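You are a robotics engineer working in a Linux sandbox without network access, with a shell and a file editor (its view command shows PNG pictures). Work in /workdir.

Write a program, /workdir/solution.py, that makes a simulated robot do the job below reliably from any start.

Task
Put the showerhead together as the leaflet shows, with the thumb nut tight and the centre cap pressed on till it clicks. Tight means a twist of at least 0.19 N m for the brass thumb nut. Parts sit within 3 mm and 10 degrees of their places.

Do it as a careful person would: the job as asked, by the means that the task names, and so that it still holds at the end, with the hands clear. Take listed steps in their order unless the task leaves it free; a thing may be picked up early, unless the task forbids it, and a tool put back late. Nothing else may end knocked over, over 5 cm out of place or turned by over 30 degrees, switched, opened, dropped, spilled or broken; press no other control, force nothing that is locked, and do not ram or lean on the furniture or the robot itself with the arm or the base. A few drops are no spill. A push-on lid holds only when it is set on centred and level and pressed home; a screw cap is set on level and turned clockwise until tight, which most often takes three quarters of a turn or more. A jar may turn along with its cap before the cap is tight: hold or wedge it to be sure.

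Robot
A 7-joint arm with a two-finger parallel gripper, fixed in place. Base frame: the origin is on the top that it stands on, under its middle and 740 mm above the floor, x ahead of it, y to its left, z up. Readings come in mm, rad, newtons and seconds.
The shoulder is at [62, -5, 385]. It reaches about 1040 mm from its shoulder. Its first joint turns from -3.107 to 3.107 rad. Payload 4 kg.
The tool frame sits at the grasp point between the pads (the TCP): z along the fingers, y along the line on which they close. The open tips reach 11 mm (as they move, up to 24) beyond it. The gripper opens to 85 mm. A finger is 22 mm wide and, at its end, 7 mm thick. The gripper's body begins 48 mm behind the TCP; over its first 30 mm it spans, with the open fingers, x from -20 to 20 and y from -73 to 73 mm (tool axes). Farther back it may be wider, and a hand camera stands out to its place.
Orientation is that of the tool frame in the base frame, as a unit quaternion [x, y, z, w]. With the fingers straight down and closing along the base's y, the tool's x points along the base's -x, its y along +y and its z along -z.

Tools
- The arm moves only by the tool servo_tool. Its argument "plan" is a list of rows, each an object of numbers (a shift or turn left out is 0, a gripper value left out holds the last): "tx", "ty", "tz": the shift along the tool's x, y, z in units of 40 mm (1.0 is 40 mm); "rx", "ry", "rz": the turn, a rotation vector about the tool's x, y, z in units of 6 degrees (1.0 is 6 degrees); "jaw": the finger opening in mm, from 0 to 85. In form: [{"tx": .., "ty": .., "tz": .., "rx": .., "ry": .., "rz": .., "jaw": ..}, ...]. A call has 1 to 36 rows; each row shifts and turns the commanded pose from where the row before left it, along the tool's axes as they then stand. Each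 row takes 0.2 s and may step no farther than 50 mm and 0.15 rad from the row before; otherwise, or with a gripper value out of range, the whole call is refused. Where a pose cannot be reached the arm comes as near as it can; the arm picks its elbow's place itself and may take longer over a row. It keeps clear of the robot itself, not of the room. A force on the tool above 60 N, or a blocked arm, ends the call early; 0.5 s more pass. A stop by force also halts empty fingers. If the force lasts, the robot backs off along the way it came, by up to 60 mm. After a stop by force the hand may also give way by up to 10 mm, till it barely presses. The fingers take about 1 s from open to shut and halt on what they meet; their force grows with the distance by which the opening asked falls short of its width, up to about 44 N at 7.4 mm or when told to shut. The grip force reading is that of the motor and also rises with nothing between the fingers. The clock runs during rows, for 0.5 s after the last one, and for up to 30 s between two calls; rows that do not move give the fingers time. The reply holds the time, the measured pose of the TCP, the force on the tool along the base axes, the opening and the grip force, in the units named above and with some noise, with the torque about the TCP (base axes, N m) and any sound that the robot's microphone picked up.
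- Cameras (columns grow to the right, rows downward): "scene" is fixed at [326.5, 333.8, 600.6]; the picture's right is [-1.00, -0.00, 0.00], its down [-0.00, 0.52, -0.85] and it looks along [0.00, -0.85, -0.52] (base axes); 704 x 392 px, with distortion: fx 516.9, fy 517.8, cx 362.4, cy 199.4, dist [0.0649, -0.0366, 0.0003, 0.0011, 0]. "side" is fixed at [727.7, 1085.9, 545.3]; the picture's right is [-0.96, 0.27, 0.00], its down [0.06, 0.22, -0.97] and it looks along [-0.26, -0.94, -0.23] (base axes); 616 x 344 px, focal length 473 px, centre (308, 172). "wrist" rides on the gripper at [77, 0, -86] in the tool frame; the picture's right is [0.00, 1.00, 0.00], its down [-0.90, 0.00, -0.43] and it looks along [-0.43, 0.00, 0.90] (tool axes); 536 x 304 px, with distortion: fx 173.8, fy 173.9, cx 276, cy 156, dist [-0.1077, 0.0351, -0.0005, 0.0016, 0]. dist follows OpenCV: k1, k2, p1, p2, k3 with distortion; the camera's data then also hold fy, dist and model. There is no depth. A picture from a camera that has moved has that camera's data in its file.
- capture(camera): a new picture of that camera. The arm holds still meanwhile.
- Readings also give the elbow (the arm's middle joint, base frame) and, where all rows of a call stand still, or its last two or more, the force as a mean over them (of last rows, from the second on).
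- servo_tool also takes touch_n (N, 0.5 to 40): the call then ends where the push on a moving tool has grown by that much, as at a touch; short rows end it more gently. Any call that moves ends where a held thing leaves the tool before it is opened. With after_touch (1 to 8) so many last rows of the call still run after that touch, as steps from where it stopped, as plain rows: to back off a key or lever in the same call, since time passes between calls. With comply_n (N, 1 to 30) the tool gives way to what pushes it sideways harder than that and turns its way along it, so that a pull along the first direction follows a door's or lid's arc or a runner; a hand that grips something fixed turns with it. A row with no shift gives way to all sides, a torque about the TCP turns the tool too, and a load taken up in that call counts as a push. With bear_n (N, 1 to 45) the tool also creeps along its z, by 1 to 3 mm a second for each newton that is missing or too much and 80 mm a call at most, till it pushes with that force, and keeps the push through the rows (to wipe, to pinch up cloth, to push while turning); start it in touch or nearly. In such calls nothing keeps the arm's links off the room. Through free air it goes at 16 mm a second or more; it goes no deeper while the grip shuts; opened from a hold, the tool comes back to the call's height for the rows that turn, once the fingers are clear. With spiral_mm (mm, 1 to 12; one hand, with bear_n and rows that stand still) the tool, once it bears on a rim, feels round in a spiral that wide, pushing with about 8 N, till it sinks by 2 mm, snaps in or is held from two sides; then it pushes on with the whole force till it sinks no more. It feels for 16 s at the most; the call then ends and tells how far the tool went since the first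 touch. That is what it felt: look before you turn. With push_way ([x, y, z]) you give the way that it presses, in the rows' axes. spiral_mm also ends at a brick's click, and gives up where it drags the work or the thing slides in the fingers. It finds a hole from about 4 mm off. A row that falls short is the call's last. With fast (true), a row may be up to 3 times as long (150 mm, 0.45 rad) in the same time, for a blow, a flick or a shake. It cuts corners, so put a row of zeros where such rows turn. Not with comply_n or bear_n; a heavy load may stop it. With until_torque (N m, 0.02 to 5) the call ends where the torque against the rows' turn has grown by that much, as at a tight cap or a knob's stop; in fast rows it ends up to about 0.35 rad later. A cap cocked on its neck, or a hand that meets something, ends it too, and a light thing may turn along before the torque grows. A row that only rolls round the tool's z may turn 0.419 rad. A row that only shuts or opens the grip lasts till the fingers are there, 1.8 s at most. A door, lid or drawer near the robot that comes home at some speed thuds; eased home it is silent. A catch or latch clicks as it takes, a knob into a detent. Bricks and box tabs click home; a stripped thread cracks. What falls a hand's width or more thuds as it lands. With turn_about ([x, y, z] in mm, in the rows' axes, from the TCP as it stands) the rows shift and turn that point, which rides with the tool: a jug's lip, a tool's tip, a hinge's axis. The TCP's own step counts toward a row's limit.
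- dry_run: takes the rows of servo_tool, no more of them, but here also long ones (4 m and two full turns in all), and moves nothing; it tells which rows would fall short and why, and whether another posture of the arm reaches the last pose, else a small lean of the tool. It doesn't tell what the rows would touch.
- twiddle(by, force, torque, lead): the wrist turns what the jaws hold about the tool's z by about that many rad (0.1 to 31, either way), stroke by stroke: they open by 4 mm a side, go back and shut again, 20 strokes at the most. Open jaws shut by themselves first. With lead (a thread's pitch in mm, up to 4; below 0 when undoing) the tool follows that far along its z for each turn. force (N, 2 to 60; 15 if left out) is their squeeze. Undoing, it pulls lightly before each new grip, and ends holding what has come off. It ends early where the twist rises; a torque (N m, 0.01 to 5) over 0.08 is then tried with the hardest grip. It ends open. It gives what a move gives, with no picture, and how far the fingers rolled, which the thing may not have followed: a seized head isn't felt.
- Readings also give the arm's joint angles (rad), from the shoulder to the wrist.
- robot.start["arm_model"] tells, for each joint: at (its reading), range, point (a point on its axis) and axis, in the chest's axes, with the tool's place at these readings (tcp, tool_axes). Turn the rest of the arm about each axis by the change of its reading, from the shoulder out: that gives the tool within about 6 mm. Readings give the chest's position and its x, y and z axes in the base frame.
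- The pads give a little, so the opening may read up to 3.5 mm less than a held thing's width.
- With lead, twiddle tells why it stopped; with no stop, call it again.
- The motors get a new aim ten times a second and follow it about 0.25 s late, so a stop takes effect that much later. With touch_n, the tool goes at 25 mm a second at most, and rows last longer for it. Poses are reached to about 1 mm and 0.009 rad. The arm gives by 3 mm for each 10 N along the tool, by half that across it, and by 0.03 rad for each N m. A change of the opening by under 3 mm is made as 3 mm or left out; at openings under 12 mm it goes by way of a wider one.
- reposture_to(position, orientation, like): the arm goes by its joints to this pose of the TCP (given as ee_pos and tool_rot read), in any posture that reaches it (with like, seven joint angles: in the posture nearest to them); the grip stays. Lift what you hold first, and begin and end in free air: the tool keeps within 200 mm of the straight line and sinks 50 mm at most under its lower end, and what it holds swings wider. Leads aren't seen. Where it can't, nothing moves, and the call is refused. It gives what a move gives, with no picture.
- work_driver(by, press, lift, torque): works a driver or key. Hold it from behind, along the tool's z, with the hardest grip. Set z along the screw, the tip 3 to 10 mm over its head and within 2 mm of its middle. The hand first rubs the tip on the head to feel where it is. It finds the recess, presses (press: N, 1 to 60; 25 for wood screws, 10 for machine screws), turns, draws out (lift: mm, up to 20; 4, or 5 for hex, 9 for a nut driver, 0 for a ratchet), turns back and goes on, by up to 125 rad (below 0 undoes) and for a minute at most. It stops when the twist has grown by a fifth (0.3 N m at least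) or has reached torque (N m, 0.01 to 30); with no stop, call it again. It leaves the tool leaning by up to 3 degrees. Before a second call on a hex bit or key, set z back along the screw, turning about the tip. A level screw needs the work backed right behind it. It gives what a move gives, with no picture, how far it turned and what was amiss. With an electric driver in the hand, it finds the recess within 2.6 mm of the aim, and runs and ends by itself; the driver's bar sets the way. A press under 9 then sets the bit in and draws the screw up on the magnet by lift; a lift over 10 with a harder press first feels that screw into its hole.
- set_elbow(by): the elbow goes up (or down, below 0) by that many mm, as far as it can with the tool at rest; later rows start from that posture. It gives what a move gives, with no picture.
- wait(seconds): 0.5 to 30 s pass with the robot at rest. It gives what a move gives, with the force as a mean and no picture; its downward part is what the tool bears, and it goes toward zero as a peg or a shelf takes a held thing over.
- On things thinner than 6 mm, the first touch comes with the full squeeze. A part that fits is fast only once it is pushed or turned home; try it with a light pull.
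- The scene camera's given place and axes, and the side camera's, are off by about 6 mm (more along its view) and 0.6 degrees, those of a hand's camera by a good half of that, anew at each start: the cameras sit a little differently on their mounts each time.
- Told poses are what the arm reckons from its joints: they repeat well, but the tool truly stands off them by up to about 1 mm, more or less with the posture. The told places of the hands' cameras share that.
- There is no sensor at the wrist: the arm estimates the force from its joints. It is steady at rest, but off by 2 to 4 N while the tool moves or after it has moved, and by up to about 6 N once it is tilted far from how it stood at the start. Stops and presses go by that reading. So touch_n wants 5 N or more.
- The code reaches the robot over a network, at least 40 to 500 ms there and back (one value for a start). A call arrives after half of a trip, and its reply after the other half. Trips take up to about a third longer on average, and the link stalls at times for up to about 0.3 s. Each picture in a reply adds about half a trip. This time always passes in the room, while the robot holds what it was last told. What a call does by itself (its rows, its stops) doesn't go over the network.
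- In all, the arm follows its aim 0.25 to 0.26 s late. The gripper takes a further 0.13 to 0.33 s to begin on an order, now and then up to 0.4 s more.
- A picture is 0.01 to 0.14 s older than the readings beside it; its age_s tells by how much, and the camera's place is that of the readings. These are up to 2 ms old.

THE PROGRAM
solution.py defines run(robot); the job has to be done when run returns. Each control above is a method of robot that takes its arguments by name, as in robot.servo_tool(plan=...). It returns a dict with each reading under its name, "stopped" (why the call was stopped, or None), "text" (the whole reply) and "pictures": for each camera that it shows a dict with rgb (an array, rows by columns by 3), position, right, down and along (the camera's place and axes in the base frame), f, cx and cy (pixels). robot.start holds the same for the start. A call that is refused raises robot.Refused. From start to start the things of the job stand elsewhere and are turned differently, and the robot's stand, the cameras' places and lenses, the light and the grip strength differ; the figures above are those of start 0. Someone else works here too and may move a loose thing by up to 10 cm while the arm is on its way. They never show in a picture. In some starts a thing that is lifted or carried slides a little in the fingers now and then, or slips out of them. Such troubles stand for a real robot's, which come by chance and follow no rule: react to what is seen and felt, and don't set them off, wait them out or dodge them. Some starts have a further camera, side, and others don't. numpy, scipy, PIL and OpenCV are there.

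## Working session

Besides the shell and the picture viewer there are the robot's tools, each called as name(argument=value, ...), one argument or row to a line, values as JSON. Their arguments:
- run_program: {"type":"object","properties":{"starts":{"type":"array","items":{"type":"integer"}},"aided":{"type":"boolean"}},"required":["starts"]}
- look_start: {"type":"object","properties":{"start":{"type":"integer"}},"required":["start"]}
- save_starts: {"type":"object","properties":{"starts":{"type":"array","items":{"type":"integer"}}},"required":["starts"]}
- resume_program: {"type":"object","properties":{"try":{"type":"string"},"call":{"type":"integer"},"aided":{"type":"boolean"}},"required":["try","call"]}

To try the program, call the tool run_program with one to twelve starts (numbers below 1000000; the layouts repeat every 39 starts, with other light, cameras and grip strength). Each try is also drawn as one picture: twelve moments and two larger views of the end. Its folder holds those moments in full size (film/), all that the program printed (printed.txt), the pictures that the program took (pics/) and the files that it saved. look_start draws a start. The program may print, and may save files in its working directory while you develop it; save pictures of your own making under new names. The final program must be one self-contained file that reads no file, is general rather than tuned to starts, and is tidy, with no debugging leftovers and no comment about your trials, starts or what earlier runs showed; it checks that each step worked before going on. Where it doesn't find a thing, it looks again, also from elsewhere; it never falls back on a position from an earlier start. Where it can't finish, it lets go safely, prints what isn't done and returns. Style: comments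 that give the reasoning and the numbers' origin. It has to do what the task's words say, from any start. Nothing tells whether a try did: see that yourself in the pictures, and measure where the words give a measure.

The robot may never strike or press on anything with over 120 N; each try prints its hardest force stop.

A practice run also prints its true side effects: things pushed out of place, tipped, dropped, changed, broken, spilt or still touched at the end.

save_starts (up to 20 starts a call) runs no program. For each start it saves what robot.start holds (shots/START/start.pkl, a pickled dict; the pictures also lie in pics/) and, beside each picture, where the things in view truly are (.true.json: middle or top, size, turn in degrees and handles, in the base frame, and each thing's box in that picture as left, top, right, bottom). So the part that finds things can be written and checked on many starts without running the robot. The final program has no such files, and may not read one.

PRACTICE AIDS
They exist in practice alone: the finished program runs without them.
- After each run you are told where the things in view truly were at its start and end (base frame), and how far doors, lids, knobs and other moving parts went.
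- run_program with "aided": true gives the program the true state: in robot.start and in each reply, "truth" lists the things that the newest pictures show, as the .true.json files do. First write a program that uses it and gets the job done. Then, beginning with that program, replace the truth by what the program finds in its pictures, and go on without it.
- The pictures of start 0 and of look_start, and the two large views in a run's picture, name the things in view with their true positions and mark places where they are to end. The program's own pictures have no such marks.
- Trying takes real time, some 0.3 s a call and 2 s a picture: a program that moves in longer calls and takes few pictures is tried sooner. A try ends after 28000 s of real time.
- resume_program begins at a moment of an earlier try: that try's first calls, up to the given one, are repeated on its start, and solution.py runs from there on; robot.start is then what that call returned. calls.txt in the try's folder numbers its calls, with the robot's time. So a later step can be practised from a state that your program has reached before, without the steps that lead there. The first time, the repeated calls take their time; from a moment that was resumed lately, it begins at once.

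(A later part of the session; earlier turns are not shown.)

```bash
cd /workdir; cat src/p3_fit.py src/p3b_models.py
```

```text
# An outline in a thing's own frame: points, the way along it, the way out of the thing, and a mix of red, green and
# blue that is higher inside than outside (None: any change of colour will do).
Outline = namedtuple("Outline", "points along outward mix")
LIGHT = np.array([1.0, 1.0, 1.0]) / 3
YELLOW = np.array([0.5, 0.5, -1.0])


def circle(centre, radius, mix, count=48, hole=False):
    angles = (np.arange(count) + 0.5) * 2 * math.pi / count
    out = np.stack([np.cos(angles), np.sin(angles), np.zeros(count)], -1)
    return Outline(np.asarray(centre, float) + radius * out, np.cross(UP, out), -out if hole else out, mix)


def line(start, end, outward, mix, count):
    start, end = np.asarray(start, float), np.asarray(end, float)
    along = (end - start) / np.linalg.norm(end - start)
    return Outline(np.linspace(start, end, count), np.tile(along, (count, 1)), np.tile(outward, (count, 1)), mix)


def only(outline, keep):
    return Outline(outline.points[keep], outline.along[keep], outline.outward[keep], outline.mix)


def flanks(radius, low, high, eye, mix, count):
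    """The two lines at which an upright cylinder on the axis is seen edge-on."""
    distance = math.hypot(eye[0], eye[1])
    if distance < 3 * radius:
        return []
    ways = [heading(math.atan2(eye[1], eye[0]) + side * math.acos(radius / distance)) for side in (-1, 1)]
    return [line(radius * way + low * UP, radius * way + high * UP, way, mix, count) for way in ways]


def find_edges(view, outline, origin, axes, reach):
    """Search across the outline, up to reach pixels each way, for the steepest drop of its colour mix.

    Returns which points have one, the pixel found and the direction across the outline."""
    points = origin + outline.points @ axes.T
    pixels = view.project(points)
    along = view.project(points + 0.2 * outline.along @ axes.T) - pixels
    across = along[:, ::-1] * [1, -1] / (np.linalg.norm(along, axis=1, keepdims=True) + 1e-9)
    out = view.project(points + 0.2 * outline.outward @ axes.T) - pixels
    across *= np.where((across * out).sum(1, keepdims=True) < 0, -1, 1)
    steps = np.arange(-reach - 2, reach + 2.01, 0.25)
    grid = pixels[:, None] + steps[None, :, None] * across[:, None]
    taps = np.arange(-8, 9) * 0.25
    slope = -taps * np.exp(-taps ** 2 / (2 * 0.7 ** 2))
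    drop = cv2.filter2D(view.sample(view.rgb, grid), -1, (slope / slope[:8].sum())[None])[:, 8:-8]
    drop = np.sqrt((drop ** 2).mean(-1)) if outline.mix is None else drop @ outline.mix
    peak = np.argmax(drop * (1 - 0.4 * (steps[8:-8] / reach) ** 2), axis=1)
    rows = np.arange(len(peak))
    # Climb from the weighted peak to the plain one, so that the weighting does not hold the outline back.
    for _ in range(3):
        near = np.clip(peak[:, None] + [-1, 0, 1], 0, drop.shape[1] - 1)
        peak = near[rows, np.argmax(drop[rows[:, None], near], axis=1)]
    inner = np.clip(peak, 1, drop.shape[1] - 2)
    before, top, after = (drop[rows, inner + k] for k in (-1, 0, 1))
    offset = steps[8 + inner] + 0.125 * (before - after) / np.minimum(before - 2 * top + after, -1e-6)
    found = pixels + offset[:, None] * across
    # 3 grey levels is above the grain of the cameras.
    good = (peak == inner) & (top > 3) & (top > 0.25 * np.percentile(top, 75))
    visible = view.shows(pixels - 2 * across) & view.shows(pixels + 2 * across)
    return visible, visible & good & view.shows(found), found, across


Fit = namedtuple("Fit", "values share error")


def fit_outlines(views, outlines_for, place, start, spread, reaches):
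    """Move a model until its outlines lie on the edges in the views.

    place(values) gives the model's origin and axes; outlines_for(eye) gives its outlines as seen from there.
    spread says how far each value may stray from its start. Returns the values, the share of the outlines' visible
    points that lie within 0.7 pixels of an edge, and their typical miss in pixels."""
    start, spread = np.array(start, float), np.array(spread, float)
    values, share, error = start.copy(), 0.0, 9.0
    for reach in reaches:
        origin, axes = place(values)
        matches, visible_count = [], 0
        for view in views:
            parts = []
            for outline in outlines_for((view.position - origin) @ axes):
                if len(outline.points):
                    visible, good, found, across = find_edges(view, outline, origin, axes, reach)
                    visible_count += visible.sum()
                    parts.append((outline.points[good], found[good], across[good]))
            if parts:
                matches.append((view, *map(np.vstack, zip(*parts))))
        count = sum(len(match[1]) for match in matches)
        if count < 8:
            return Fit(values, 0.0, 9.0)

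        def misses(scaled):
            origin, axes = place(start + scaled * spread)
            return np.concatenate([((view.project(origin + points @ axes.T) - found) * across).sum(1)
                                   for view, points, found, across in matches] + [0.3 * scaled])

        solution = least_squares(misses, (values - start) / spread, loss="cauchy", f_scale=max(0.3, reach / 5),
                                 max_nfev=25)
        values = start + solution.x * spread
        place(values)
        miss = np.abs(solution.fun[:count])
        share, error = float((miss < 0.7).sum() / visible_count), float(np.median(miss))
    return Fit(values, share, error)


# The body in its own frame (origin on the table under the post, x along the handle), from a fit to many pictures.
SOCKET = np.array([15.7, 0.0, 39.0])
POST_TOP = 88.0
Body = namedtuple("Body", "origin yaw")


def behind_body(points, eye, stack):
    """Which points are hidden by head, post, handle, clamp, or the parts stacked on the head up to that height."""
    rays = points[:, None] + np.linspace(0.01, 0.7, 70)[None, :, None] * (eye - points[:, None])
    x, y, z = rays[..., 0], np.abs(rays[..., 1]), rays[..., 2]
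    r, risen = np.hypot(x, y), z - points[:, None, 2]
    solid = (((r < 37) & (z < 38) & (risen > 1)) | ((r < 27) & (z < 42) & (risen > 4)) | ((r < 31) & (z < stack))
             | ((r < 8.2) & (z < 54)) | ((r < 7) & (z < 74)) | ((r < 4.5) & (z < 90))
             | ((x > 20) & (x < 235) & (y < 15) & (z < 38) & (risen > 1))
             | ((x > 125) & (x < 165) & (y < 23) & (z < 42)))
    return solid.any(1)


def cradle_outlines(eye, stack=0.0):
    """The cradle's plate, 235 x 79.4 x 6 mm. Where the eye sees a side of it, the outline is that side's foot."""
    outlines = []
    for start, end, out, count in (((-42, 39.7), (187, 39.7), (0, 1), 50), ((-42, -39.7), (187, -39.7), (0, -1), 50),
                                   ((-44.7, -37), (-44.7, 37), (-1, 0), 20), ((190.4, -37), (190.4, 37), (1, 0), 14)):
        z = 0.0 if (eye[:2] - start) @ out > 0 else 6.1
        outlines.append(line((*start, z), (*end, z), (*out, 0), -LIGHT, count))
    return [only(outline, ~behind_body(outline.points, eye, stack)) for outline in outlines]


def body_outlines(eye, stack=0.0):
    """The cradle, its four screws, the limiter's socket and the post."""
    rounds = [circle((x, y, 9.6), 3.9, LIGHT, 12) for x in (-36, 180) for y in (-30.9, 30.9)]
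    rounds.append(circle(SOCKET, 6.6, -LIGHT, 32))
    outlines = [only(outline, ~behind_body(outline.points, eye, stack)) for outline in rounds]
    if not stack:
        outlines += flanks(7.8, 42, 50, eye, YELLOW, 8)
        tip, distance = circle((0, 0, POST_TOP), 3.0, YELLOW, 24), math.hypot(eye[0], eye[1])
        outlines.append(only(tip, (tip.outward[:, :2] @ eye[:2] < -0.3 * distance) & (distance > 30)))
    return outlines + cradle_outlines(eye, stack)


def upright(values):
    return np.array([values[0], values[1], 0.0]), turn(UP * values[2])


# For each colour, the mix that sets it off best from table, rack and cradle.
MIXES = {"green": np.array([-1.0, 1.0, 0.0]), "orange": np.array([1.0, -1.0, 0.0]), "brass": YELLOW,
         "blue": np.array([-1.0, 0.0, 1.0]), "white": np.array([-0.4, 0.0, 1.0]), "black": -LIGHT,
         "chrome": np.array([-0.5, 0.0, 1.0])}
BORES = {LIMITER: 1.75, CHAMBER: 6.4, NUT: 4.0}


def wall(radius, height, eye, mix, hole=False):
    """Where a round wall ends in the picture: at its top rim where the wall is hidden, else at its foot."""
    top, foot = (circle((0, 0, z), radius, mix, int(24 + 2 * radius), hole) for z in (height, 0))
    faces_eye = ((eye - top.points) * top.outward).sum(1) > 0
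    return [only(top, ~faces_eye), only(foot, faces_eye)]


def silhouette(part, eye):
    mix = MIXES[part.colour]
    outlines = wall(part.radius, part.height, eye, mix)
    if part.height > 6:
        outlines += flanks(part.radius, 2, part.height - 2, eye, mix, int(part.height / 3))
    return outlines + (wall(25.0, part.height, eye, mix, hole=True) if part is SEAL else [])


def sharp_outlines(part, eye):
    """The edges that shadows and reflections shift least. The plate mirrors light and dark things alike, and the sides
    of the dull-coloured parts fade into their own shadows, so that only their top rims and bores can be trusted."""
    if part in (SEAL, ROTOR, MAT):
        return silhouette(part, eye)
    if part is PLATE:
        return wall(part.radius, part.height, eye, None)
    outlines = [circle((0, 0, part.height), part.radius, None, int(24 + 2 * part.radius))]
    return outlines + ([circle((0, 0, part.height), BORES[part], LIGHT, 24, hole=True)] if part in BORES else [])


def fit_part(view, part, foot, spread=(5, 5, 0.01), coarse=(5, 3)):
    """The middle of a level part's foot: roughly by its colour, then by its sharp edges."""
    def place(values):
        return values, np.eye(3)

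    foot = fit_outlines([view], lambda eye: silhouette(part, eye), place, foot, spread, coarse).values
    return fit_outlines([view], lambda eye: sharp_outlines(part, eye), place, foot, spread, (2.5, 1.5))


def quarter_heading(view, part, foot, axes=np.eye(3)):
    """Heading (mod 90 degrees) of the mat's four nozzle groups or the plate's four windows, and how clear it is.

    They face the flats of the square hole. Their heading is the phase of the fourth harmonic on a ring."""
    angles = np.radians(np.arange(0, 360, 2.0))
    ways = np.stack([np.cos(angles), np.sin(angles), 0 * angles], -1)
    radii, z = (np.arange(17.0, 25.1), 7.0) if part is MAT else (np.arange(18.0, 23.1), 3.0)
    pixels = view.project(foot + (radii[:, None, None] * ways + z * UP) @ axes.T)
    values = view.sample(view.rgb, pixels) @ (-LIGHT if part is MAT else -MIXES["chrome"])
    seen = view.shows(pixels).all(0)
    if seen.sum() < 60:
        return 0.0, 0.0
    waves = [f(k * angles[seen]) for k in (4, 1) for f in (np.cos, np.sin)] + [np.ones(seen.sum())]
    profile = values.mean(0)[seen]
    weights = np.linalg.lstsq(np.array(waves).T, profile, rcond=None)[0]
    rest = profile - np.array(waves[2:]).T @ weights[2:]
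    return math.atan2(weights[1], weights[0]) / 4, math.hypot(*weights[:2]) / (math.sqrt(2) * rest.std() + 1e-6)
```

```bash
cd /workdir; cat src/p4_arm.py src/p5_plan.py
```

```text
# A hand pose: the TCP, the heading of the camera's side of the hand, and how far the fingers lean towards it.
# The lean turns about the line on which the fingers close, so the pads stay upright and a held part level.
Pose = namedtuple("Pose", "point yaw lean")
SHOULDER = np.array([60.0, 0.0, 385.0])
STILL = [{"tx": 0.0}]
# The wrist camera's told place and axes (right, down, along) in the tool's frame.
CAMERA = np.array([77.0, 0.0, -86.0])
CAMERA_AXES = np.array([[0.0, 1.0, 0.0], [-0.9024, 0.0, -0.4311], [-0.4311, 0.0, 0.9024]]).T


def tool_axes(yaw, lean):
    return turn(UP * yaw) @ np.diag([1.0, -1.0, -1.0]) @ turn([0.0, lean, 0.0])


def azimuth(point):
    return math.atan2(point[1] - ARM_AXIS[1], point[0] - ARM_AXIS[0])


def raised(pose, by):
    return pose._replace(point=pose.point + by * UP)


def wrist_of(pose):
    return pose.point - 310 * (math.sin(pose.lean) * heading(pose.yaw) - math.cos(pose.lean) * UP)


def wrist_turn(pose):
    """About what the last joint reads at this pose: 0 with the camera on the far side of the hand."""
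    return wrap(pose.yaw - azimuth(wrist_of(pose)))


def reachable(pose):
    """The wrist can be 243 to 735 mm from the shoulder and turn 175 degrees each way; near those ends it is clumsy.
    So it is when stretched straight, as by a hand that leans far outwards."""
    if pose.lean > rad(45) and math.cos(pose.yaw - azimuth(pose.point)) > 0.5:
        return False
    return 275 < np.linalg.norm(wrist_of(pose) - SHOULDER) < 718 and abs(wrist_turn(pose)) < rad(140)


class Arm:
    """Moves the hand between poses and keeps track of the commanded pose, the aim, from which all rows count.

    The TCP's readings and the wrist camera's told place differ by a steady shift of about a millimetre, which is more
    than the play of the parts on the post. That skew is averaged over the pictures and added to the readings."""

    def __init__(self, robot):
        self.robot = robot
        self.mount, self.skew, self.reports, self.tints = np.zeros(6), np.zeros(3), "", defaultdict(list)
        self.read(robot.start)
        self.take_aim()

    def read(self, reply):
        self.reply, self.joints = reply, reply["joint angles"]
        self.point = np.array(reply["ee_pos"], float) + self.skew
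        self.axes = Rotation.from_quat(reply["tool_rot"]).as_matrix()
        self.opening = float(reply["gripper_width"])
        self.reports += reply["text"]

    def reported(self, *words):
        """Whether a reply since the last grip has told of one of these."""
        return any(word in self.reports for word in words)

    def take_aim(self):
        """After a stop the arm is commanded to be where it stands."""
        yaw = math.atan2(self.axes[0, 1], -self.axes[1, 1])
        self.aim, self.aim_axes = Pose(self.point, yaw, math.asin(self.axes[:, 2] @ heading(yaw))), self.axes

    def shift_aim(self, by):
        self.aim = self.aim._replace(point=self.aim.point + by)

    def route(self, goal, step):
        """Poses in a straight line to the goal. The yaw goes the way round that keeps the last joint off its ends."""
        start = self.aim
        swing = wrap(azimuth(wrist_of(goal)) - azimuth(wrist_of(start)))
        spin = wrap(goal.yaw - start.yaw)
        if abs(spin - swing) > rad(20):
            spin = wrap(self.joints[6] + spin - swing) - self.joints[6] + swing
        angle = math.hypot(spin, goal.lean - start.lean)
        count = max(1, math.ceil(max(np.linalg.norm(goal.point - start.point) / step, angle / 0.13)))
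        return [Pose(start.point + share * (goal.point - start.point), start.yaw + share * spin,
                     start.lean + share * (goal.lean - start.lean)) for share in np.arange(1, count + 1) / count]

    def rows(self, goal, step):
        rows, point, axes = [], self.aim.point, self.aim_axes
        for pose in self.route(goal, step):
            next_axes = tool_axes(pose.yaw, pose.lean)
            shift = axes.T @ (pose.point - point) / 40
            twist = Rotation.from_matrix(axes.T @ next_axes).as_rotvec() / rad(6)
            rows.append(dict(zip(("tx", "ty", "tz", "rx", "ry", "rz"), map(float, [*shift, *twist]))))
            point, axes = pose.point, next_axes
        return rows

    def servo(self, rows, **options):
        """Run the rows; True if they ran to their end."""
        for first in range(0, len(rows), 36):
            self.read(self.robot.servo_tool(plan=rows[first:first + 36], **options))
            if self.reply["stopped"]:
                self.take_aim()
                return False
        return True

    def go(self, goal, step=40.0, jaw=None, **options):
        rows = self.rows(goal, step)
        if jaw is not None:
            rows[0]["jaw"] = float(jaw)
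        if not self.servo(rows, **options):
            return False
        self.aim, self.aim_axes = goal, tool_axes(goal.yaw, goal.lean)
        return True

    def move(self, goal, step=40.0, jaw=None):
        """A move through free air. Where it ends tells where the aim truly is: a small miss is half due to chance, a
        large one means that the aim was lost track of, and the move is made again. Where it cannot be finished, the arm
        goes back, so as not to be left at the end of a joint."""
        start = self.aim
        for _ in range(3):
            if not self.go(goal, step, jaw):
                raise Miss(f"the arm was stopped ({self.reply['stopped']})")
            askew = Rotation.from_matrix(self.axes.T @ self.aim_axes).magnitude()
            if np.linalg.norm(self.point - goal.point) < 2.5 and askew < 0.02:
                self.shift_aim((self.point - goal.point) / 2)
                return
            self.servo(STILL * 2)
            self.take_aim()
        self.go(start, step)
        self.take_aim()
        raise Miss("the arm does not reach its pose")

    def rise(self, z):
        if self.aim.point[2] < z - 5:
            self.move(self.aim._replace(point=at_height(self.aim.point, z)), step=30)

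    def travel(self, goal, z, jaw=None, step=40.0):
        """Up to height z if lower, across to above the goal, and to the goal."""
        self.rise(z)
        if goal.point[2] < z - 5:
            self.move(goal._replace(point=at_height(goal.point, z)), step, jaw)
        self.move(goal, step, jaw)

    def sink(self, goal, push=8.0, step=4.0):
        """Down to a pose below the hand (True), or until the push has grown by so many newtons (False)."""
        start = self.aim
        if self.go(goal, step, touch_n=push):
            return True
        if "touch" in self.reply["stopped"] or "as was asked" in self.reply["stopped"]:
            # A touch leaves the aim on its line, which is known better than the readings of a hand that is held up.
            share = np.clip((start.point[2] - self.point[2]) / (start.point[2] - goal.point[2]), 0, 1)
            self.aim = goal._replace(point=start.point + share * (goal.point - start.point))
            self.aim_axes = tool_axes(goal.yaw, goal.lean)
        return False

    def roll(self, angle, step=0.4, **options):
        """Turn about the tool's axis, clockwise from above."""
        count = max(1, math.ceil(abs(angle) / step - 1e-6))
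        if not self.servo([{"rz": angle / count / rad(6)}] * count, **options):
            return False
        self.aim = self.aim._replace(yaw=self.aim.yaw - angle)
        self.aim_axes = self.aim_axes @ turn(UP * angle)
        return True

    def set_jaw(self, opening):
        self.servo([{"jaw": float(opening)}] + STILL * 2)

    def unfold(self):
        """Bent over backwards, or with its upper arm twisted, the arm runs into the ends of its joints. It is then put
        in the plain posture, with the elbow up, at a height where even a dip of 50 mm clears the leaflet."""
        if self.joints[1] < 0 or abs(self.joints[2]) > 1.4:
            self.rise(360.0)
            yaw = azimuth(self.point)
            self.read(self.robot.reposture_to(
                position=(ARM_AXIS + 450 * heading(yaw) + 360 * UP).tolist(), like=[yaw, 0.4, 0.0, 1.55, 0.0, 1.2, 0.0],
                orientation=Rotation.from_matrix(tool_axes(yaw, 0.0)).as_quat().tolist()))
            self.take_aim()

    def look(self, camera="wrist"):
        return self.view_of(self.robot.capture(camera=camera)["pictures"][camera], camera)

    def view_of(self, picture, camera):
        view, tints = View(picture), self.tints[camera]
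        if camera == "wrist":
            axes = view.told_axes @ CAMERA_AXES.T
            view.tool = (view.told_position - axes @ CAMERA, axes)
            view.remount(self.mount)
            view.mask_hand(self.opening)
            change = (view.tool[0] - self.point) / (len(tints) + 1)
            self.skew, self.point = self.skew + change, self.point + change
            self.shift_aim(change)
        # A camera keeps its colour cast, and a close picture may show little of the table.
        tints.append(table_tint(view))
        view.tint = np.median(tints, axis=0) if len(tints) > 2 else tints[-1]
        view.classes = colour_classes(view)
        return view


# TCP heights. At HIGH the hand clears everything on the table (the leaflet is 265 mm tall), at LOW the showerhead.
HIGH, LOW = 310.0, 150.0
LEANS = np.radians([0, 4, -4, 8, -8, 12, -12, 16, -16, 20, -20, 24, -24, 28, 32, 36, 40])
YAWS = np.radians(np.arange(0, 360, 5))
# A quarter turn apart: at these leans the camera, and the box opposite to it, stay some 15 mm above the table.
TIPPING = (rad(-38), rad(52))
# The seal gives way to any grip from outside, but holds on to fingers that are spread inside it.
SEAL_GRIP, SEAL_FREE = 38.0, 24.0

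# A part in the hand: its foot in the tool's frame, the hand's lean that keeps it level, the opening read, and how the
# part's square hole stands to the hand's yaw.
Hold = namedtuple("Hold", "part foot lean width quarter")


def hand_points(pose, opening):
    """Points on the outside of finger tips, links, camera, the box opposite to it and the wrist."""
    half, tip = opening / 2, tip_reach(opening)
    points = np.vstack([box_corners((-13, 0, 13), (-half - 10, -half - 4, half + 4, half + 10), (tip - 3, tip - 14)),
                        box_corners((-16, 0, 16), (-half - 20, half + 20), (tip - 24,)),
                        box_corners((-22, 0, 22), (-half - 34, half + 34), (tip - 45,)),
                        box_corners((60, 80, 100), (-22, 0, 22), (-66,)),
                        box_corners((-60,), (-25, 0, 25), (-60,)),
                        box_corners((-40, 40), (-40, 40), (-130, -220, -310))])
    return pose.point + points @ tool_axes(pose.yaw, pose.lean).T


class Room:
    """A map of the table, from all pictures so far.

    Where none has shown ground over a wide area, something tall may stand: the leaflet, or a wall behind the
    table. Where the newest shows bare table, a part can be set down."""
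    CELL, HALF = 5.0, 1150.0

    def __init__(self):
        self.bare = self.ground = self.depths = self.points = None

    def add(self, view):
        plan = Plan(view, np.zeros(2), self.HALF, 0.0, self.CELL)
        if self.points is None:
            self.points, self.bare, self.ground = plan.points, np.zeros_like(plan.seen), np.zeros_like(plan.seen)
        # A slanting view is left out: there a camera's small turn on its mount shifts the map by centimetres.
        seen = (plan.seen > 0.99) & (view.position[2] > 0.45 * np.linalg.norm(plan.points - view.position, axis=-1))
        self.bare[seen] = cv2.medianBlur(plan.of("table"), 3)[seen]
        ground = cv2.morphologyEx((plan.of("ground") > 0.8) * np.float32(seen), cv2.MORPH_OPEN, np.ones((7, 7)))
        self.ground = np.maximum(self.ground, ground)
        # The robot's own foot is no obstacle, since the arm keeps clear of it by itself.
        unknown = np.uint8((self.ground == 0) & (np.linalg.norm(self.points - ARM_AXIS, axis=-1) > 230))
        # Tall is what holds a circle of 160 mm, as the leaflet does and the cradle does not, and its corners.
        tall = unknown * (self.inside(self.inside(unknown) < 80) < 110)
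        self.depths = self.inside(tall) - self.inside(1 - tall)

    def inside(self, region):
        return self.CELL * cv2.distanceTransform(np.uint8(region), cv2.DIST_L2, 5)

    def at(self, layer, points):
        cells = np.clip(np.round((points[..., :2] + self.HALF) / self.CELL).astype(int), 0, len(layer) - 1)
        return layer[cells[..., 1], cells[..., 0]]

    def depth(self, points):
        """How far points lie within the outline of something tall; below zero, how far from it."""
        return self.at(self.depths, points)

    def intrusion(self, pose, opening=85.0):
        """How far the hand reaches into that outline, with a margin of 15 mm."""
        points = hand_points(pose, opening)
        return float(np.max(self.depth(points[points[:, 2] < 285]) + 15, initial=0.0))

    def lets_tip(self, part, place, yaw):
        """Whether the hand can lean both ways over a part at this place. Its camera then comes down 135 mm ahead."""
        poses = [Pose(at_height(place, 40.0), yaw, lean) for lean in TIPPING]
        x, y = np.meshgrid(np.arange(-150, 151, 5.0), np.arange(-part.radius - 35, part.radius + 36, 5.0))
        strip = np.stack([x, y, 0 * x], -1)[np.hypot(x, y) > part.radius + 20]
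        return (all(reachable(pose) and not self.intrusion(pose, free_opening(part)) for pose in poses)
                and self.at(self.bare, place + strip @ turn(UP * yaw).T).min() > 0.3)

    def spare_place(self, part, near):
        """A roomy place on bare table, 330 to 600 mm from the arm's axis, and a yaw there: if possible, one at which
        the part could be tipped."""
        score = np.minimum(self.inside(self.bare > 0.5), 100) - 0.1 * np.linalg.norm(self.points - near, axis=-1)
        score -= 1000 * (np.abs(np.linalg.norm(self.points - ARM_AXIS, axis=-1) - 465) > 135)
        score, points = score[::6, ::6].ravel(), self.points[::6, ::6].reshape(-1, 3)
        places = [points[k] for k in np.argsort(-score)[:200] if score[k] > score.max() - 60]
        for place in places:
            for yaw in azimuth(place) + np.radians([80, -80, 65, -65, 95, -95, 110, -110]):
                if self.lets_tip(part, place, yaw):
                    return place, yaw
        return places[0], azimuth(places[0])

    def lookouts(self):
        """Places within reach from which to search the table, well clear of any wall."""
        reach = np.linalg.norm(self.points - ARM_AXIS, axis=-1)
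        left, places = self.points[(self.depths < -130) & (reach > 300) & (reach < 720)], []
        while len(left):
            places.append(left[0])
            left = left[np.linalg.norm(left - left[0], axis=1) > 230]
        return places


def viewpoints(target, z, slants):
    """For each yaw, the pose at height z from which the camera looks at the target as steeply as it can, with the line
    of sight between these two angles to the tool's axis. The picture ends at 16 degrees; the fingers begin at -35."""
    for yaw in azimuth(target) + np.radians([0, 30, -30, 60, -60, 90, -90, 120, -120]):
        for lean in LEANS:
            camera = tool_axes(yaw, lean) @ CAMERA
            sight = np.clip(0.0, lean + rad(slants[0]), lean + rad(slants[1]))
            ahead = camera @ heading(yaw) + (z + camera[2] - target[2]) * math.tan(sight)
            pose = Pose(at_height(target - ahead * heading(yaw), z), yaw, lean)
            if reachable(pose):
                yield pose
                break


def tips_at(point, yaw, lean, opening):
    """The pose that puts the point midway between the finger tips."""
    return Pose(point - tip_reach(opening) * tool_axes(yaw, lean)[:, 2], yaw, lean)


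def grip_pose(part, foot, yaw, lean):
    """A leaning finger ends in a slanting edge, 22 mm long. Its low corner has to clear the table, so a part that lies
    there is taken nearer to that corner. The limiter is taken 3.5 mm further from it than the edge's middle, since its
    socket is too near the post for a finger on that side."""
    slope, half = abs(math.tan(lean)), 11 * math.cos(lean)
    if part is LIMITER:
        lowest, span = part.depth, half + 3.5
    else:
        lowest = 0.8 - foot[2]
        span = float(np.clip((part.depth + 1 - lowest) / max(slope, 1e-6), 5.0, half))
    depth = max(part.depth, lowest + span * slope) + (half - span) * slope
    tips = foot + (half - span) * (1 if lean > 0 else -1) * heading(yaw) + depth * UP
    return tips_at(tips, yaw, lean, SEAL_GRIP if part is SEAL else 2 * part.radius)


def grips(part, foot, yaws=YAWS):
    """For each yaw, the grip that leans least."""
    for yaw in yaws:
        for lean in LEANS:
            pose = grip_pose(part, foot, yaw, lean)
            if reachable(pose) and reachable(raised(pose, 60)):
                yield pose
                break


def tipping_grip(part, middle, yaw, leans, after):
    """The grip from which the hand can lean over and set the part down with its middle at the height after.

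    At either lean, the low corner of the finger tips just clears the table."""
    ups = np.array([tool_axes(0.0, lean)[2, ::2] for lean in leans])
    x, z = np.linalg.solve(ups, np.array([middle[2], after]) - 0.8 - 11 * np.abs(ups[:, 0]))
    return tips_at(middle - tool_axes(yaw, leans[0]) @ [x, 0.0, z], yaw, leans[0], 2 * part.radius)


def clear_ground(view, part, foot):
    """The pixels that show table, rack or the part itself."""
    rims = np.vstack([circle(foot + z * UP, part.radius + 2, LIGHT).points for z in (0.0, part.height)])
    outline = cv2.convexHull(np.round(view.project(rims)).astype(np.int32))
    return cv2.fillConvexPoly(view.classes["ground"].copy(), outline, 1.0)


def crowding(views, grounds, pose, opening):
    """How many of the hand's low points may be inside something: one is free if some view shows ground behind it."""
    points = hand_points(pose, opening)
    points = points[points[:, 2] < 125]
    free = np.max([view.sample(ground, view.project(points)) for view, ground in zip(views, grounds)], axis=0)
    return float((1 - free).sum())


def carrying(hold, foot, yaw):
    """The pose that brings the held part's foot to this point."""
    return Pose(foot - tool_axes(yaw, hold.lean) @ hold.foot, yaw, hold.lean)


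def free_opening(part):
    return SEAL_FREE if part is SEAL else 2 * part.radius + 13
```

```bash
cd /workdir; cat src/p6_job.py
```

```text
# Poses for measuring the camera's mount: turn from the azimuth (degrees) and distance back from the post (mm).
CALIBRATION = ((0, 60), (-90, 60), (-90, 0), (0, 0), (90, 0), (90, 60))
# Where a part that catches is tried next: mm along and across the hand's yaw, and degrees of twist. The play is about
# 0.7 mm and 5 degrees each way. The fingers centre a part across the hand, so it is mostly off along it.
HOPS = ((0, 0, 0), (1.2, 0, 0), (-1.2, 0, 0), (0, 0, 6), (0, 0, -6), (0, 1, 0), (0, -1, 0), (2.4, 0, 0), (-2.4, 0, 0),
        (1, 0, 6), (-1, 0, 6), (1, 0, -6), (-1, 0, -6), (3.6, 0, 0), (-3.6, 0, 0))
# Height of the nut's foot where its thread begins, and of the TCP where the hand and what it holds clear the post.
THREAD_START, OVER_POST = 79.1, 130.0
# A part is home when its top is felt within this many mm of its place; the task allows 3.
HOME = 2.0


class Job:
    def __init__(self, robot):
        self.arm, self.room = Arm(robot), Room()
        self.cameras = [name for name in robot.start["pictures"] if name != "wrist"]
        self.overviews = [self.arm.view_of(picture, name) for name, picture in robot.start["pictures"].items()]
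        for view in self.overviews:
            self.room.add(view)
        self.origin, self.yaw, self.hold = None, None, None
        self.last_seen, self.tops = {}, {}

    def travel(self, goal, z, jaw=None, step=40.0):
        """By way of height z, or over everything where something tall may stand between here and there."""
        arm, room = self.arm, self.room
        arm.rise(z)
        above = goal._replace(point=at_height(goal.point, max(z, goal.point[2])))
        intrusions = [room.intrusion(pose) for pose in [arm.aim, *arm.route(above, 20.0)]]
        if max(intrusions) > max(intrusions[0], intrusions[-1]) + 30:
            z = HIGH
        arm.travel(goal, z, jaw, step)

    # ---- Finding things

    def look_at(self, target, z, slants):
        """A picture from the viewpoint that keeps best clear of tall things, if one does. The leaflet leans back, so
        that the hand may reach a little way into its outline."""
        poses = [(self.room.intrusion(pose), pose) for pose in viewpoints(target, z, slants)]
        poses = [(depth / 3 + abs(wrist_turn(pose)) / rad(30) + abs(pose.lean) / rad(4), pose)
                 for depth, pose in poses if depth < 45]
        if not poses:
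            return None
        self.travel(min(poses, key=lambda option: option[0])[1], z, jaw=85)
        view = self.arm.look()
        self.room.add(view)
        return view

    def survey(self, target):
        self.arm.unfold()
        return self.look_at(target, HIGH, (-15, -15))

    def look_down(self, target):
        return self.look_at(target, LOW, (-20, 3)) if self.room.depth(target) < -5 else None

    def guesses(self, spot, first=()):
        """Places worth a look: where spot(view) points in the pictures at hand, then in new ones, then all over the
        table, with more pictures from the fixed cameras, for which the arm may have been in the way."""
        visited = list(first)

        def best_of(views):
            places = []
            for _, point, *_ in sorted((found for view in views for found in spot(view)), key=lambda found: -found[0]):
                new = all(np.linalg.norm((point - place)[:2]) > 70 for place in visited)
                if new and len(places) < 2 and self.room.depth(point) < 60:
                    places.append(point)
                    visited.append(point)
            return places

        yield from first
        yield from best_of(self.overviews)
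        yield from best_of([self.arm.look(name) for name in self.cameras])
        for number, place in enumerate(self.room.lookouts()):
            yield place
            if number % 3 == 0:
                yield from best_of([self.arm.look(name) for name in self.cameras])

    def find_body(self):
        """Find the body, and on its cradle measure how the wrist camera sits on its mount."""
        for guess in self.guesses(lambda view: spot_body(view, ARM_AXIS, 950)):
            view = self.survey(guess)
            for _, point, yaw in spot_body(view, guess, 400) if view else []:
                fit = fit_outlines([view], cradle_outlines, upright, [*point[:2], yaw], [30, 30, 0.2], [10, 6, 3, 2])
                if fit.share > 0.6 and self.room.depth(point) < 0 and self.calibrate(view, fit.values):
                    self.overviews.append(view)
                    return
        raise Trouble("the body was not found")

    def calibrate(self, first, values):
        """The cradle stands still while the hand turns over it, so a fit to all views also gives the camera's mount."""
        post, views = at_height(values, 0.0), [first]
        for degrees, back in CALIBRATION:
            yaw = azimuth(post) + rad(degrees)
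            pose = Pose(at_height(post - back * heading(yaw), OVER_POST), yaw, 0.0)
            if self.room.intrusion(pose) < 45:
                self.travel(pose, OVER_POST)
                views.append(self.arm.look())

        def place(values):
            for view in views:
                view.remount(values[3:])
            return upright(values)

        fit = fit_outlines(views, body_outlines, place, [*values, *np.zeros(6)],
                           [10, 10, 0.1, 3, 3, 4, 0.006, 0.006, 0.006], [7, 5, 3, 2, 2])
        if fit.share < 0.7 or len(views) < 4:
            return False
        self.origin, self.yaw, self.arm.mount = at_height(fit.values, 0.0), fit.values[2], fit.values[3:]
        return True

    def off_body(self, point):
        """How far a point is from the line that runs from the post to the handle's end."""
        offset, along = at_height(point, 0.0) - self.origin, heading(self.yaw)
        return float(np.linalg.norm(offset - np.clip(offset @ along, 0, 235) * along))

    def spot(self, view, part, middle, half):
        return [found for found in spot_part(view, part, middle, half) if self.off_body(found[1]) > 20]

    def locate(self, part):
        """The middle of the part's foot, and the views of it. It is measured from straight above, where neither its
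        height nor the blur of its outline shifts it."""
        first = [self.last_seen[part]] if part in self.last_seen else []
        for guess in self.guesses(lambda view: self.spot(view, part, ARM_AXIS, 950), first):
            high = self.survey(guess)
            for _, point in self.spot(high, part, guess, 290)[:2] if high else []:
                for _ in range(3):
                    low = self.look_down(point)
                    found = self.spot(low, part, point, 150) if low else []
                    if not found:
                        break
                    if np.linalg.norm((found[0][1] - point)[:2]) > 25:
                        point = found[0][1]
                        continue
                    fit = max((fit_part(low, part, at_height(found[0][1], z), (10, 10, 0.01)) for z in {0.0, part.rest}),
                              key=lambda fit: fit.share - fit.error)
                    if fit.share > 0.6:
                        self.last_seen[part] = fit.values
                        self.overviews[len(self.cameras) + 2:] = [high]
                        return fit.values, [high, low]
                    break
        raise Trouble(f"the {part.name} was not found")

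    # ---- Taking a part

    def choose_grip(self, part, foot, poses, views, tried):
        """The grip that is least crowded, then least leaning, then easiest on the wrist, and unlike those tried."""
        grounds, opening = [clear_ground(view, part, foot) for view in views], free_opening(part)
        options = [(crowding(views, grounds, pose, opening) + self.room.intrusion(pose, opening) / 5
                    + abs(pose.lean) / rad(4) + abs(wrist_turn(pose)) / rad(60)
                    + sum(8 * max(math.cos(2 * (pose.yaw - old)), 0) for old in tried), pose) for pose in poses]
        if not options:
            raise Trouble(f"the {part.name} is out of reach")
        return min(options, key=lambda option: option[0])[1]

    def fetch(self, part, tried):
        """Find the part, see from close by that it is still there, and take it."""
        foot, views = self.locate(part)
        pose = self.choose_grip(part, foot, grips(part, foot), views, tried)
        self.travel(raised(pose, 45), LOW, jaw=free_opening(part))
        view = self.arm.look()
        fit = fit_part(view, part, foot)
        if fit.share < 0.4 or np.linalg.norm(fit.values - foot) > 4:
            raise Miss(f"the {part.name} is no longer where it was")
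        tried.append(pose.yaw)
        self.grip(part, foot, pose, quarter_heading(view, part, foot)[0] if part in (MAT, PLATE) else 0.0)

    def set_right(self, part, middle, top, views, tried):
        """Tip a fallen part's top up by a quarter turn. Where there is no room for that, or where the part lies askew,
        move it to bare table instead."""
        arm, foot = self.arm, at_height(middle, 0.0)
        lying = top is not None and abs(top[2]) < 0.5
        ways = [math.atan2(top[1], top[0])] if lying else YAWS[::2]
        shape = part._replace(height=2 * part.radius if lying else part.height, depth=1.0)
        after = part.height / 2 if lying else part.radius
        tippings = [tipping_grip(part, middle, way + about, leans, after)
                    for way in ways for about, leans in ((0.0, TIPPING), (math.pi, TIPPING[::-1]))
                    if top is not None and self.room.lets_tip(part, foot, way + about)]
        plain = grips(shape, foot, [ways[0], ways[0] + math.pi] if lying else YAWS)
        pose = self.choose_grip(shape, foot, tippings or plain, views, tried)
        tried.append(pose.yaw)
        self.travel(raised(pose._replace(lean=pose.lean / 2) if tippings else pose, 90), LOW, jaw=free_opening(part))
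        self.grip(part, foot, pose, clear=shape.height + 8)
        axes, held = arm.axes, (middle - arm.point) @ arm.axes
        arm.move(raised(arm.aim, 25), step=8)
        if tippings:
            lean = sum(TIPPING) - pose.lean
            self.hold = self.hold._replace(lean=lean, foot=held - after * tool_axes(0.0, lean)[2])
            self.set_down(foot, pose.yaw, 0.0)
        else:
            self.put_down()
        if top is not None:
            self.tops[part] = arm.axes @ axes.T @ top
        arm.move(arm.aim._replace(lean=0.0))

    def grip(self, part, foot, pose, quarter=0.0, clear=30.0):
        arm = self.arm
        arm.move(raised(pose, clear), step=15)
        if not arm.sink(pose, step=5) and arm.point[2] > pose.point[2] + 2:
            raise Miss(f"the fingers met something at the {part.name}")
        if abs(arm.point[2] - pose.point[2]) > 0.7:
            arm.go(raised(arm.aim, 0.7 * (pose.point[2] - arm.point[2])))
        arm.reports = ""
        arm.set_jaw(SEAL_GRIP if part is SEAL else 0.0)
        self.hold = Hold(part, (foot - arm.point) @ arm.axes * [1, 0, 1], pose.lean, arm.opening, quarter - pose.yaw)
        if part is not SEAL and abs(arm.opening - 2 * part.radius) > 3.5:
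            self.release()
            raise Miss(f"the {part.name} is not between the fingers")

    def holding(self):
        """Fingers that are spread inside the seal fold at any touch, so that their opening tells nothing."""
        arm, hold = self.arm, self.hold
        if hold is None or arm.reported("left the tool"):
            return False
        return hold.part is SEAL or abs(arm.opening - hold.width) < 3

    def release(self):
        arm, part = self.arm, self.hold.part
        self.hold = None
        if part is SEAL:
            # Closing fingers reach further, so the hand first makes room for that.
            arm.go(raised(arm.aim, 1.5))
            arm.set_jaw(SEAL_FREE + 2)
        else:
            arm.set_jaw(min(arm.opening + 10, 85))
        arm.go(raised(arm.aim, 15), step=6)
        arm.rise(OVER_POST)

    def set_down(self, place, yaw, z):
        """Carry the held part to a place by way of height z, and lower it until it rests."""
        pose = carrying(self.hold, place, yaw)
        self.travel(raised(pose, 25), z, step=25)
        self.arm.sink(raised(pose, -25), push=6.0)
        self.last_seen[self.hold.part] = place
        self.release()

    def put_down(self):
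        """Set a part that is still in the hand down on bare table; one that is not is looked for below the hand."""
        if self.holding():
            self.set_down(*self.room.spare_place(self.hold.part, self.arm.point), OVER_POST + 10)
        elif self.hold:
            self.last_seen[self.hold.part], self.hold = at_height(self.arm.point, 0.0), None
        self.arm.rise(LOW)

    # ---- Fitting it

    def seat_of(self, part):
        return at_height(self.origin + (SOCKET[0] * heading(self.yaw) if part is LIMITER else 0.0), part.seat)

    def placing_yaw(self):
        """Of the yaws that suit the held part, the reachable one that is easiest on the wrist."""
        hold = self.hold
        if hold.part is LIMITER:
            # The wide side of the grip goes towards the handle, as far as the wrist can turn.
            outward = azimuth(self.origin)
            return outward + np.clip(wrap(self.yaw + math.pi * (hold.lean > 0) - outward), -rad(168), rad(168))
        if hold.part is SEAL:
            # The fingers stand inside the ring, to either side of the limiter.
            yaws = self.yaw + np.radians([0, 180])
        elif hold.part in (MAT, PLATE):
            yaws = self.yaw - hold.quarter + np.radians([0, 90, 180, 270])
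        else:
            yaws = YAWS
        poses = [carrying(hold, self.seat_of(hold.part), yaw) for yaw in yaws]
        return min(poses, key=lambda pose: abs(wrist_turn(pose)) + 10 * (not reachable(pose))
                   + self.room.intrusion(pose) / 30).yaw

    def bring(self):
        """Lift the held part gently, and carry it to just above the post."""
        pose = carrying(self.hold, at_height(self.seat_of(self.hold.part), POST_TOP + 10), self.placing_yaw())
        self.arm.move(raised(self.arm.aim, 15), step=8)
        self.travel(pose, pose.point[2], step=30)

    def feel_down(self, seat, yaw, caught=None):
        """Lower the held part towards its seat. Where it catches, lift it a little and try beside that place; where it
        then goes further and catches again, begin anew from there. Returns how far above the seat it ends."""
        arm, hold = self.arm, self.hold
        for along, across, twist in HOPS[caught is not None:]:
            if twist and hold.part not in (MAT, PLATE):
                continue
            place = seat + turn(UP * yaw) @ [along, across, 0]
            pose = carrying(hold, place, yaw + rad(twist))
            if caught is not None:
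                arm.go(raised(arm.aim, 2.0))
            arm.go(pose._replace(point=at_height(pose.point, arm.aim.point[2])))
            if self.holding():
                # The rubber mat is a push fit on the post's square and takes about 10 N.
                arm.sink(raised(pose, -6), push=16.0 if hold.part is MAT else 8.0)
            if not self.holding():
                raise Miss(f"the {hold.part.name} slipped out")
            gap = (arm.point + arm.axes @ hold.foot - seat)[2]
            if gap < hold.part.near:
                return gap
            if caught is not None and gap < caught - 2:
                return self.feel_down(place, pose.yaw, gap)
            caught = gap if caught is None else caught
        return gap

    def lower(self):
        """Thread the held part down the post until it rests on its seat, and let it go."""
        part = self.hold.part
        seat = at_height(self.seat_of(part), THREAD_START if part is NUT else part.seat)
        if self.feel_down(seat, self.placing_yaw()) > part.slack:
            raise Miss(f"the {part.name} does not go down to its seat")
        if part is CAP:
            self.arm.sink(raised(self.arm.aim, -16), push=22.0, step=2.0)
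        self.release()

    def feel_top(self, part, push):
        """Press the part home with the finger tips; returns how far its top then stands above where it belongs."""
        arm = self.arm
        top = self.seat_of(part) + part.height * UP + (6.5 * heading(self.yaw) if part is LIMITER else 0.0)
        pose = min((tips_at(top, yaw, 0.0, part.feel) for yaw in (self.yaw, self.yaw + math.pi)),
                   key=lambda pose: abs(wrap(pose.yaw - arm.aim.yaw)) + 10 * (not reachable(pose)))
        self.travel(pose._replace(point=at_height(pose.point, OVER_POST)), OVER_POST, jaw=part.feel)
        arm.sink(raised(pose, -12), push)
        height = arm.point[2] - tip_reach(arm.opening)
        arm.rise(OVER_POST + 5)
        return height - top[2]

    def take_again(self, part, excess):
        """Take a part that stands too high on the post, to lower it once more."""
        foot = self.seat_of(part) + excess * UP
        view = self.look_down(foot) if part in (MAT, PLATE) else None
        yaw = self.yaw + (math.pi if part is not LIMITER and math.cos(self.yaw - azimuth(foot)) < 0 else 0.0)
        pose = grip_pose(part._replace(depth=max(part.depth, 1.0)) if part in (MAT, PLATE) else part, foot, yaw, 0.0)
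        self.travel(raised(pose, OVER_POST - pose.point[2]), OVER_POST, jaw=free_opening(part))
        self.grip(part, foot, pose, quarter_heading(view, part, foot)[0] if view else 0.0)
        self.arm.go(raised(self.arm.aim, 4), step=4)

    def screw_down(self, undo_first):
        """Run the nut down its thread in strokes, until two of them have ended at a twist well over the 0.19 N m asked.

        The strokes are slow, because the twist that the arm reads wanders in quick ones. The thread takes six turns, or
        eleven strokes; after that, a weak grip that slips is asked for just over the twist that is needed."""
        arm, stroke, stops = self.arm, 3.6, 0
        pose = tips_at(at_height(self.origin, NUT.seat + 4), azimuth(self.origin) + stroke / 2, 0.0, 2 * NUT.radius)
        self.travel(pose._replace(yaw=pose.yaw - stroke * undo_first), OVER_POST, jaw=38)
        for number in range(-undo_first, 20):
            arm.set_jaw(0)
            if abs(arm.opening - 2 * NUT.radius) > 3:
                break
            if number < 0:
                arm.roll(-stroke)
                continue
            # A light push downwards makes the thread catch.
            arm.go(raised(arm.aim, -1.0))
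            stops += not arm.roll(stroke, step=0.1, until_torque=0.25 if number < 14 else 0.2)
            if stops == 2:
                break
            arm.set_jaw(38)
            arm.roll(wrap(arm.aim.yaw - pose.yaw + stroke / 2) - stroke / 2)
            arm.move(pose)
        arm.set_jaw(38)
        arm.rise(OVER_POST)
        return stops == 2

    def fit(self, part):
        """Put one part in its place, and make sure that it is there."""
        arm, tried, excess = self.arm, [], -math.inf
        for _ in range(12):
            try:
                if excess < -HOME:
                    self.fetch(part, tried)
                    self.bring()
                    self.lower()
                elif excess > HOME and part is not NUT:
                    self.take_again(part, excess)
                    self.lower()
            except Miss:
                # A part that left the hand over the head may have fallen into its place.
                over_head = not self.holding() and np.linalg.norm((arm.point - self.origin)[:2]) < 45
                self.put_down()
                if not over_head:
                    excess = -math.inf
                    continue
            tight = part is not NUT or self.screw_down(excess > HOME)
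            excess = self.feel_top(part, 25.0 if part is CAP else 10.0)
            if excess > HOME:
                excess = self.feel_top(part, 18.0)
            if abs(excess) < HOME and tight and (part is not CAP or arm.reported("snap", "click")):
                return
        raise Trouble(f"the {part.name} could not be fitted")


def run(robot):
    job, todo = Job(robot), list(PARTS)
    try:
        job.find_body()
        while todo:
            job.fit(todo[0])
            todo.pop(0)
        print("The showerhead is put together.")
    except (Trouble, robot.Refused) as trouble:
        print(f"Stopped: {trouble}. Not fitted: {', '.join(part.name for part in todo)}.")
    try:
        job.put_down()
    except (Trouble, robot.Refused) as trouble:
        print(f"The hand could not be withdrawn: {trouble}.")
```

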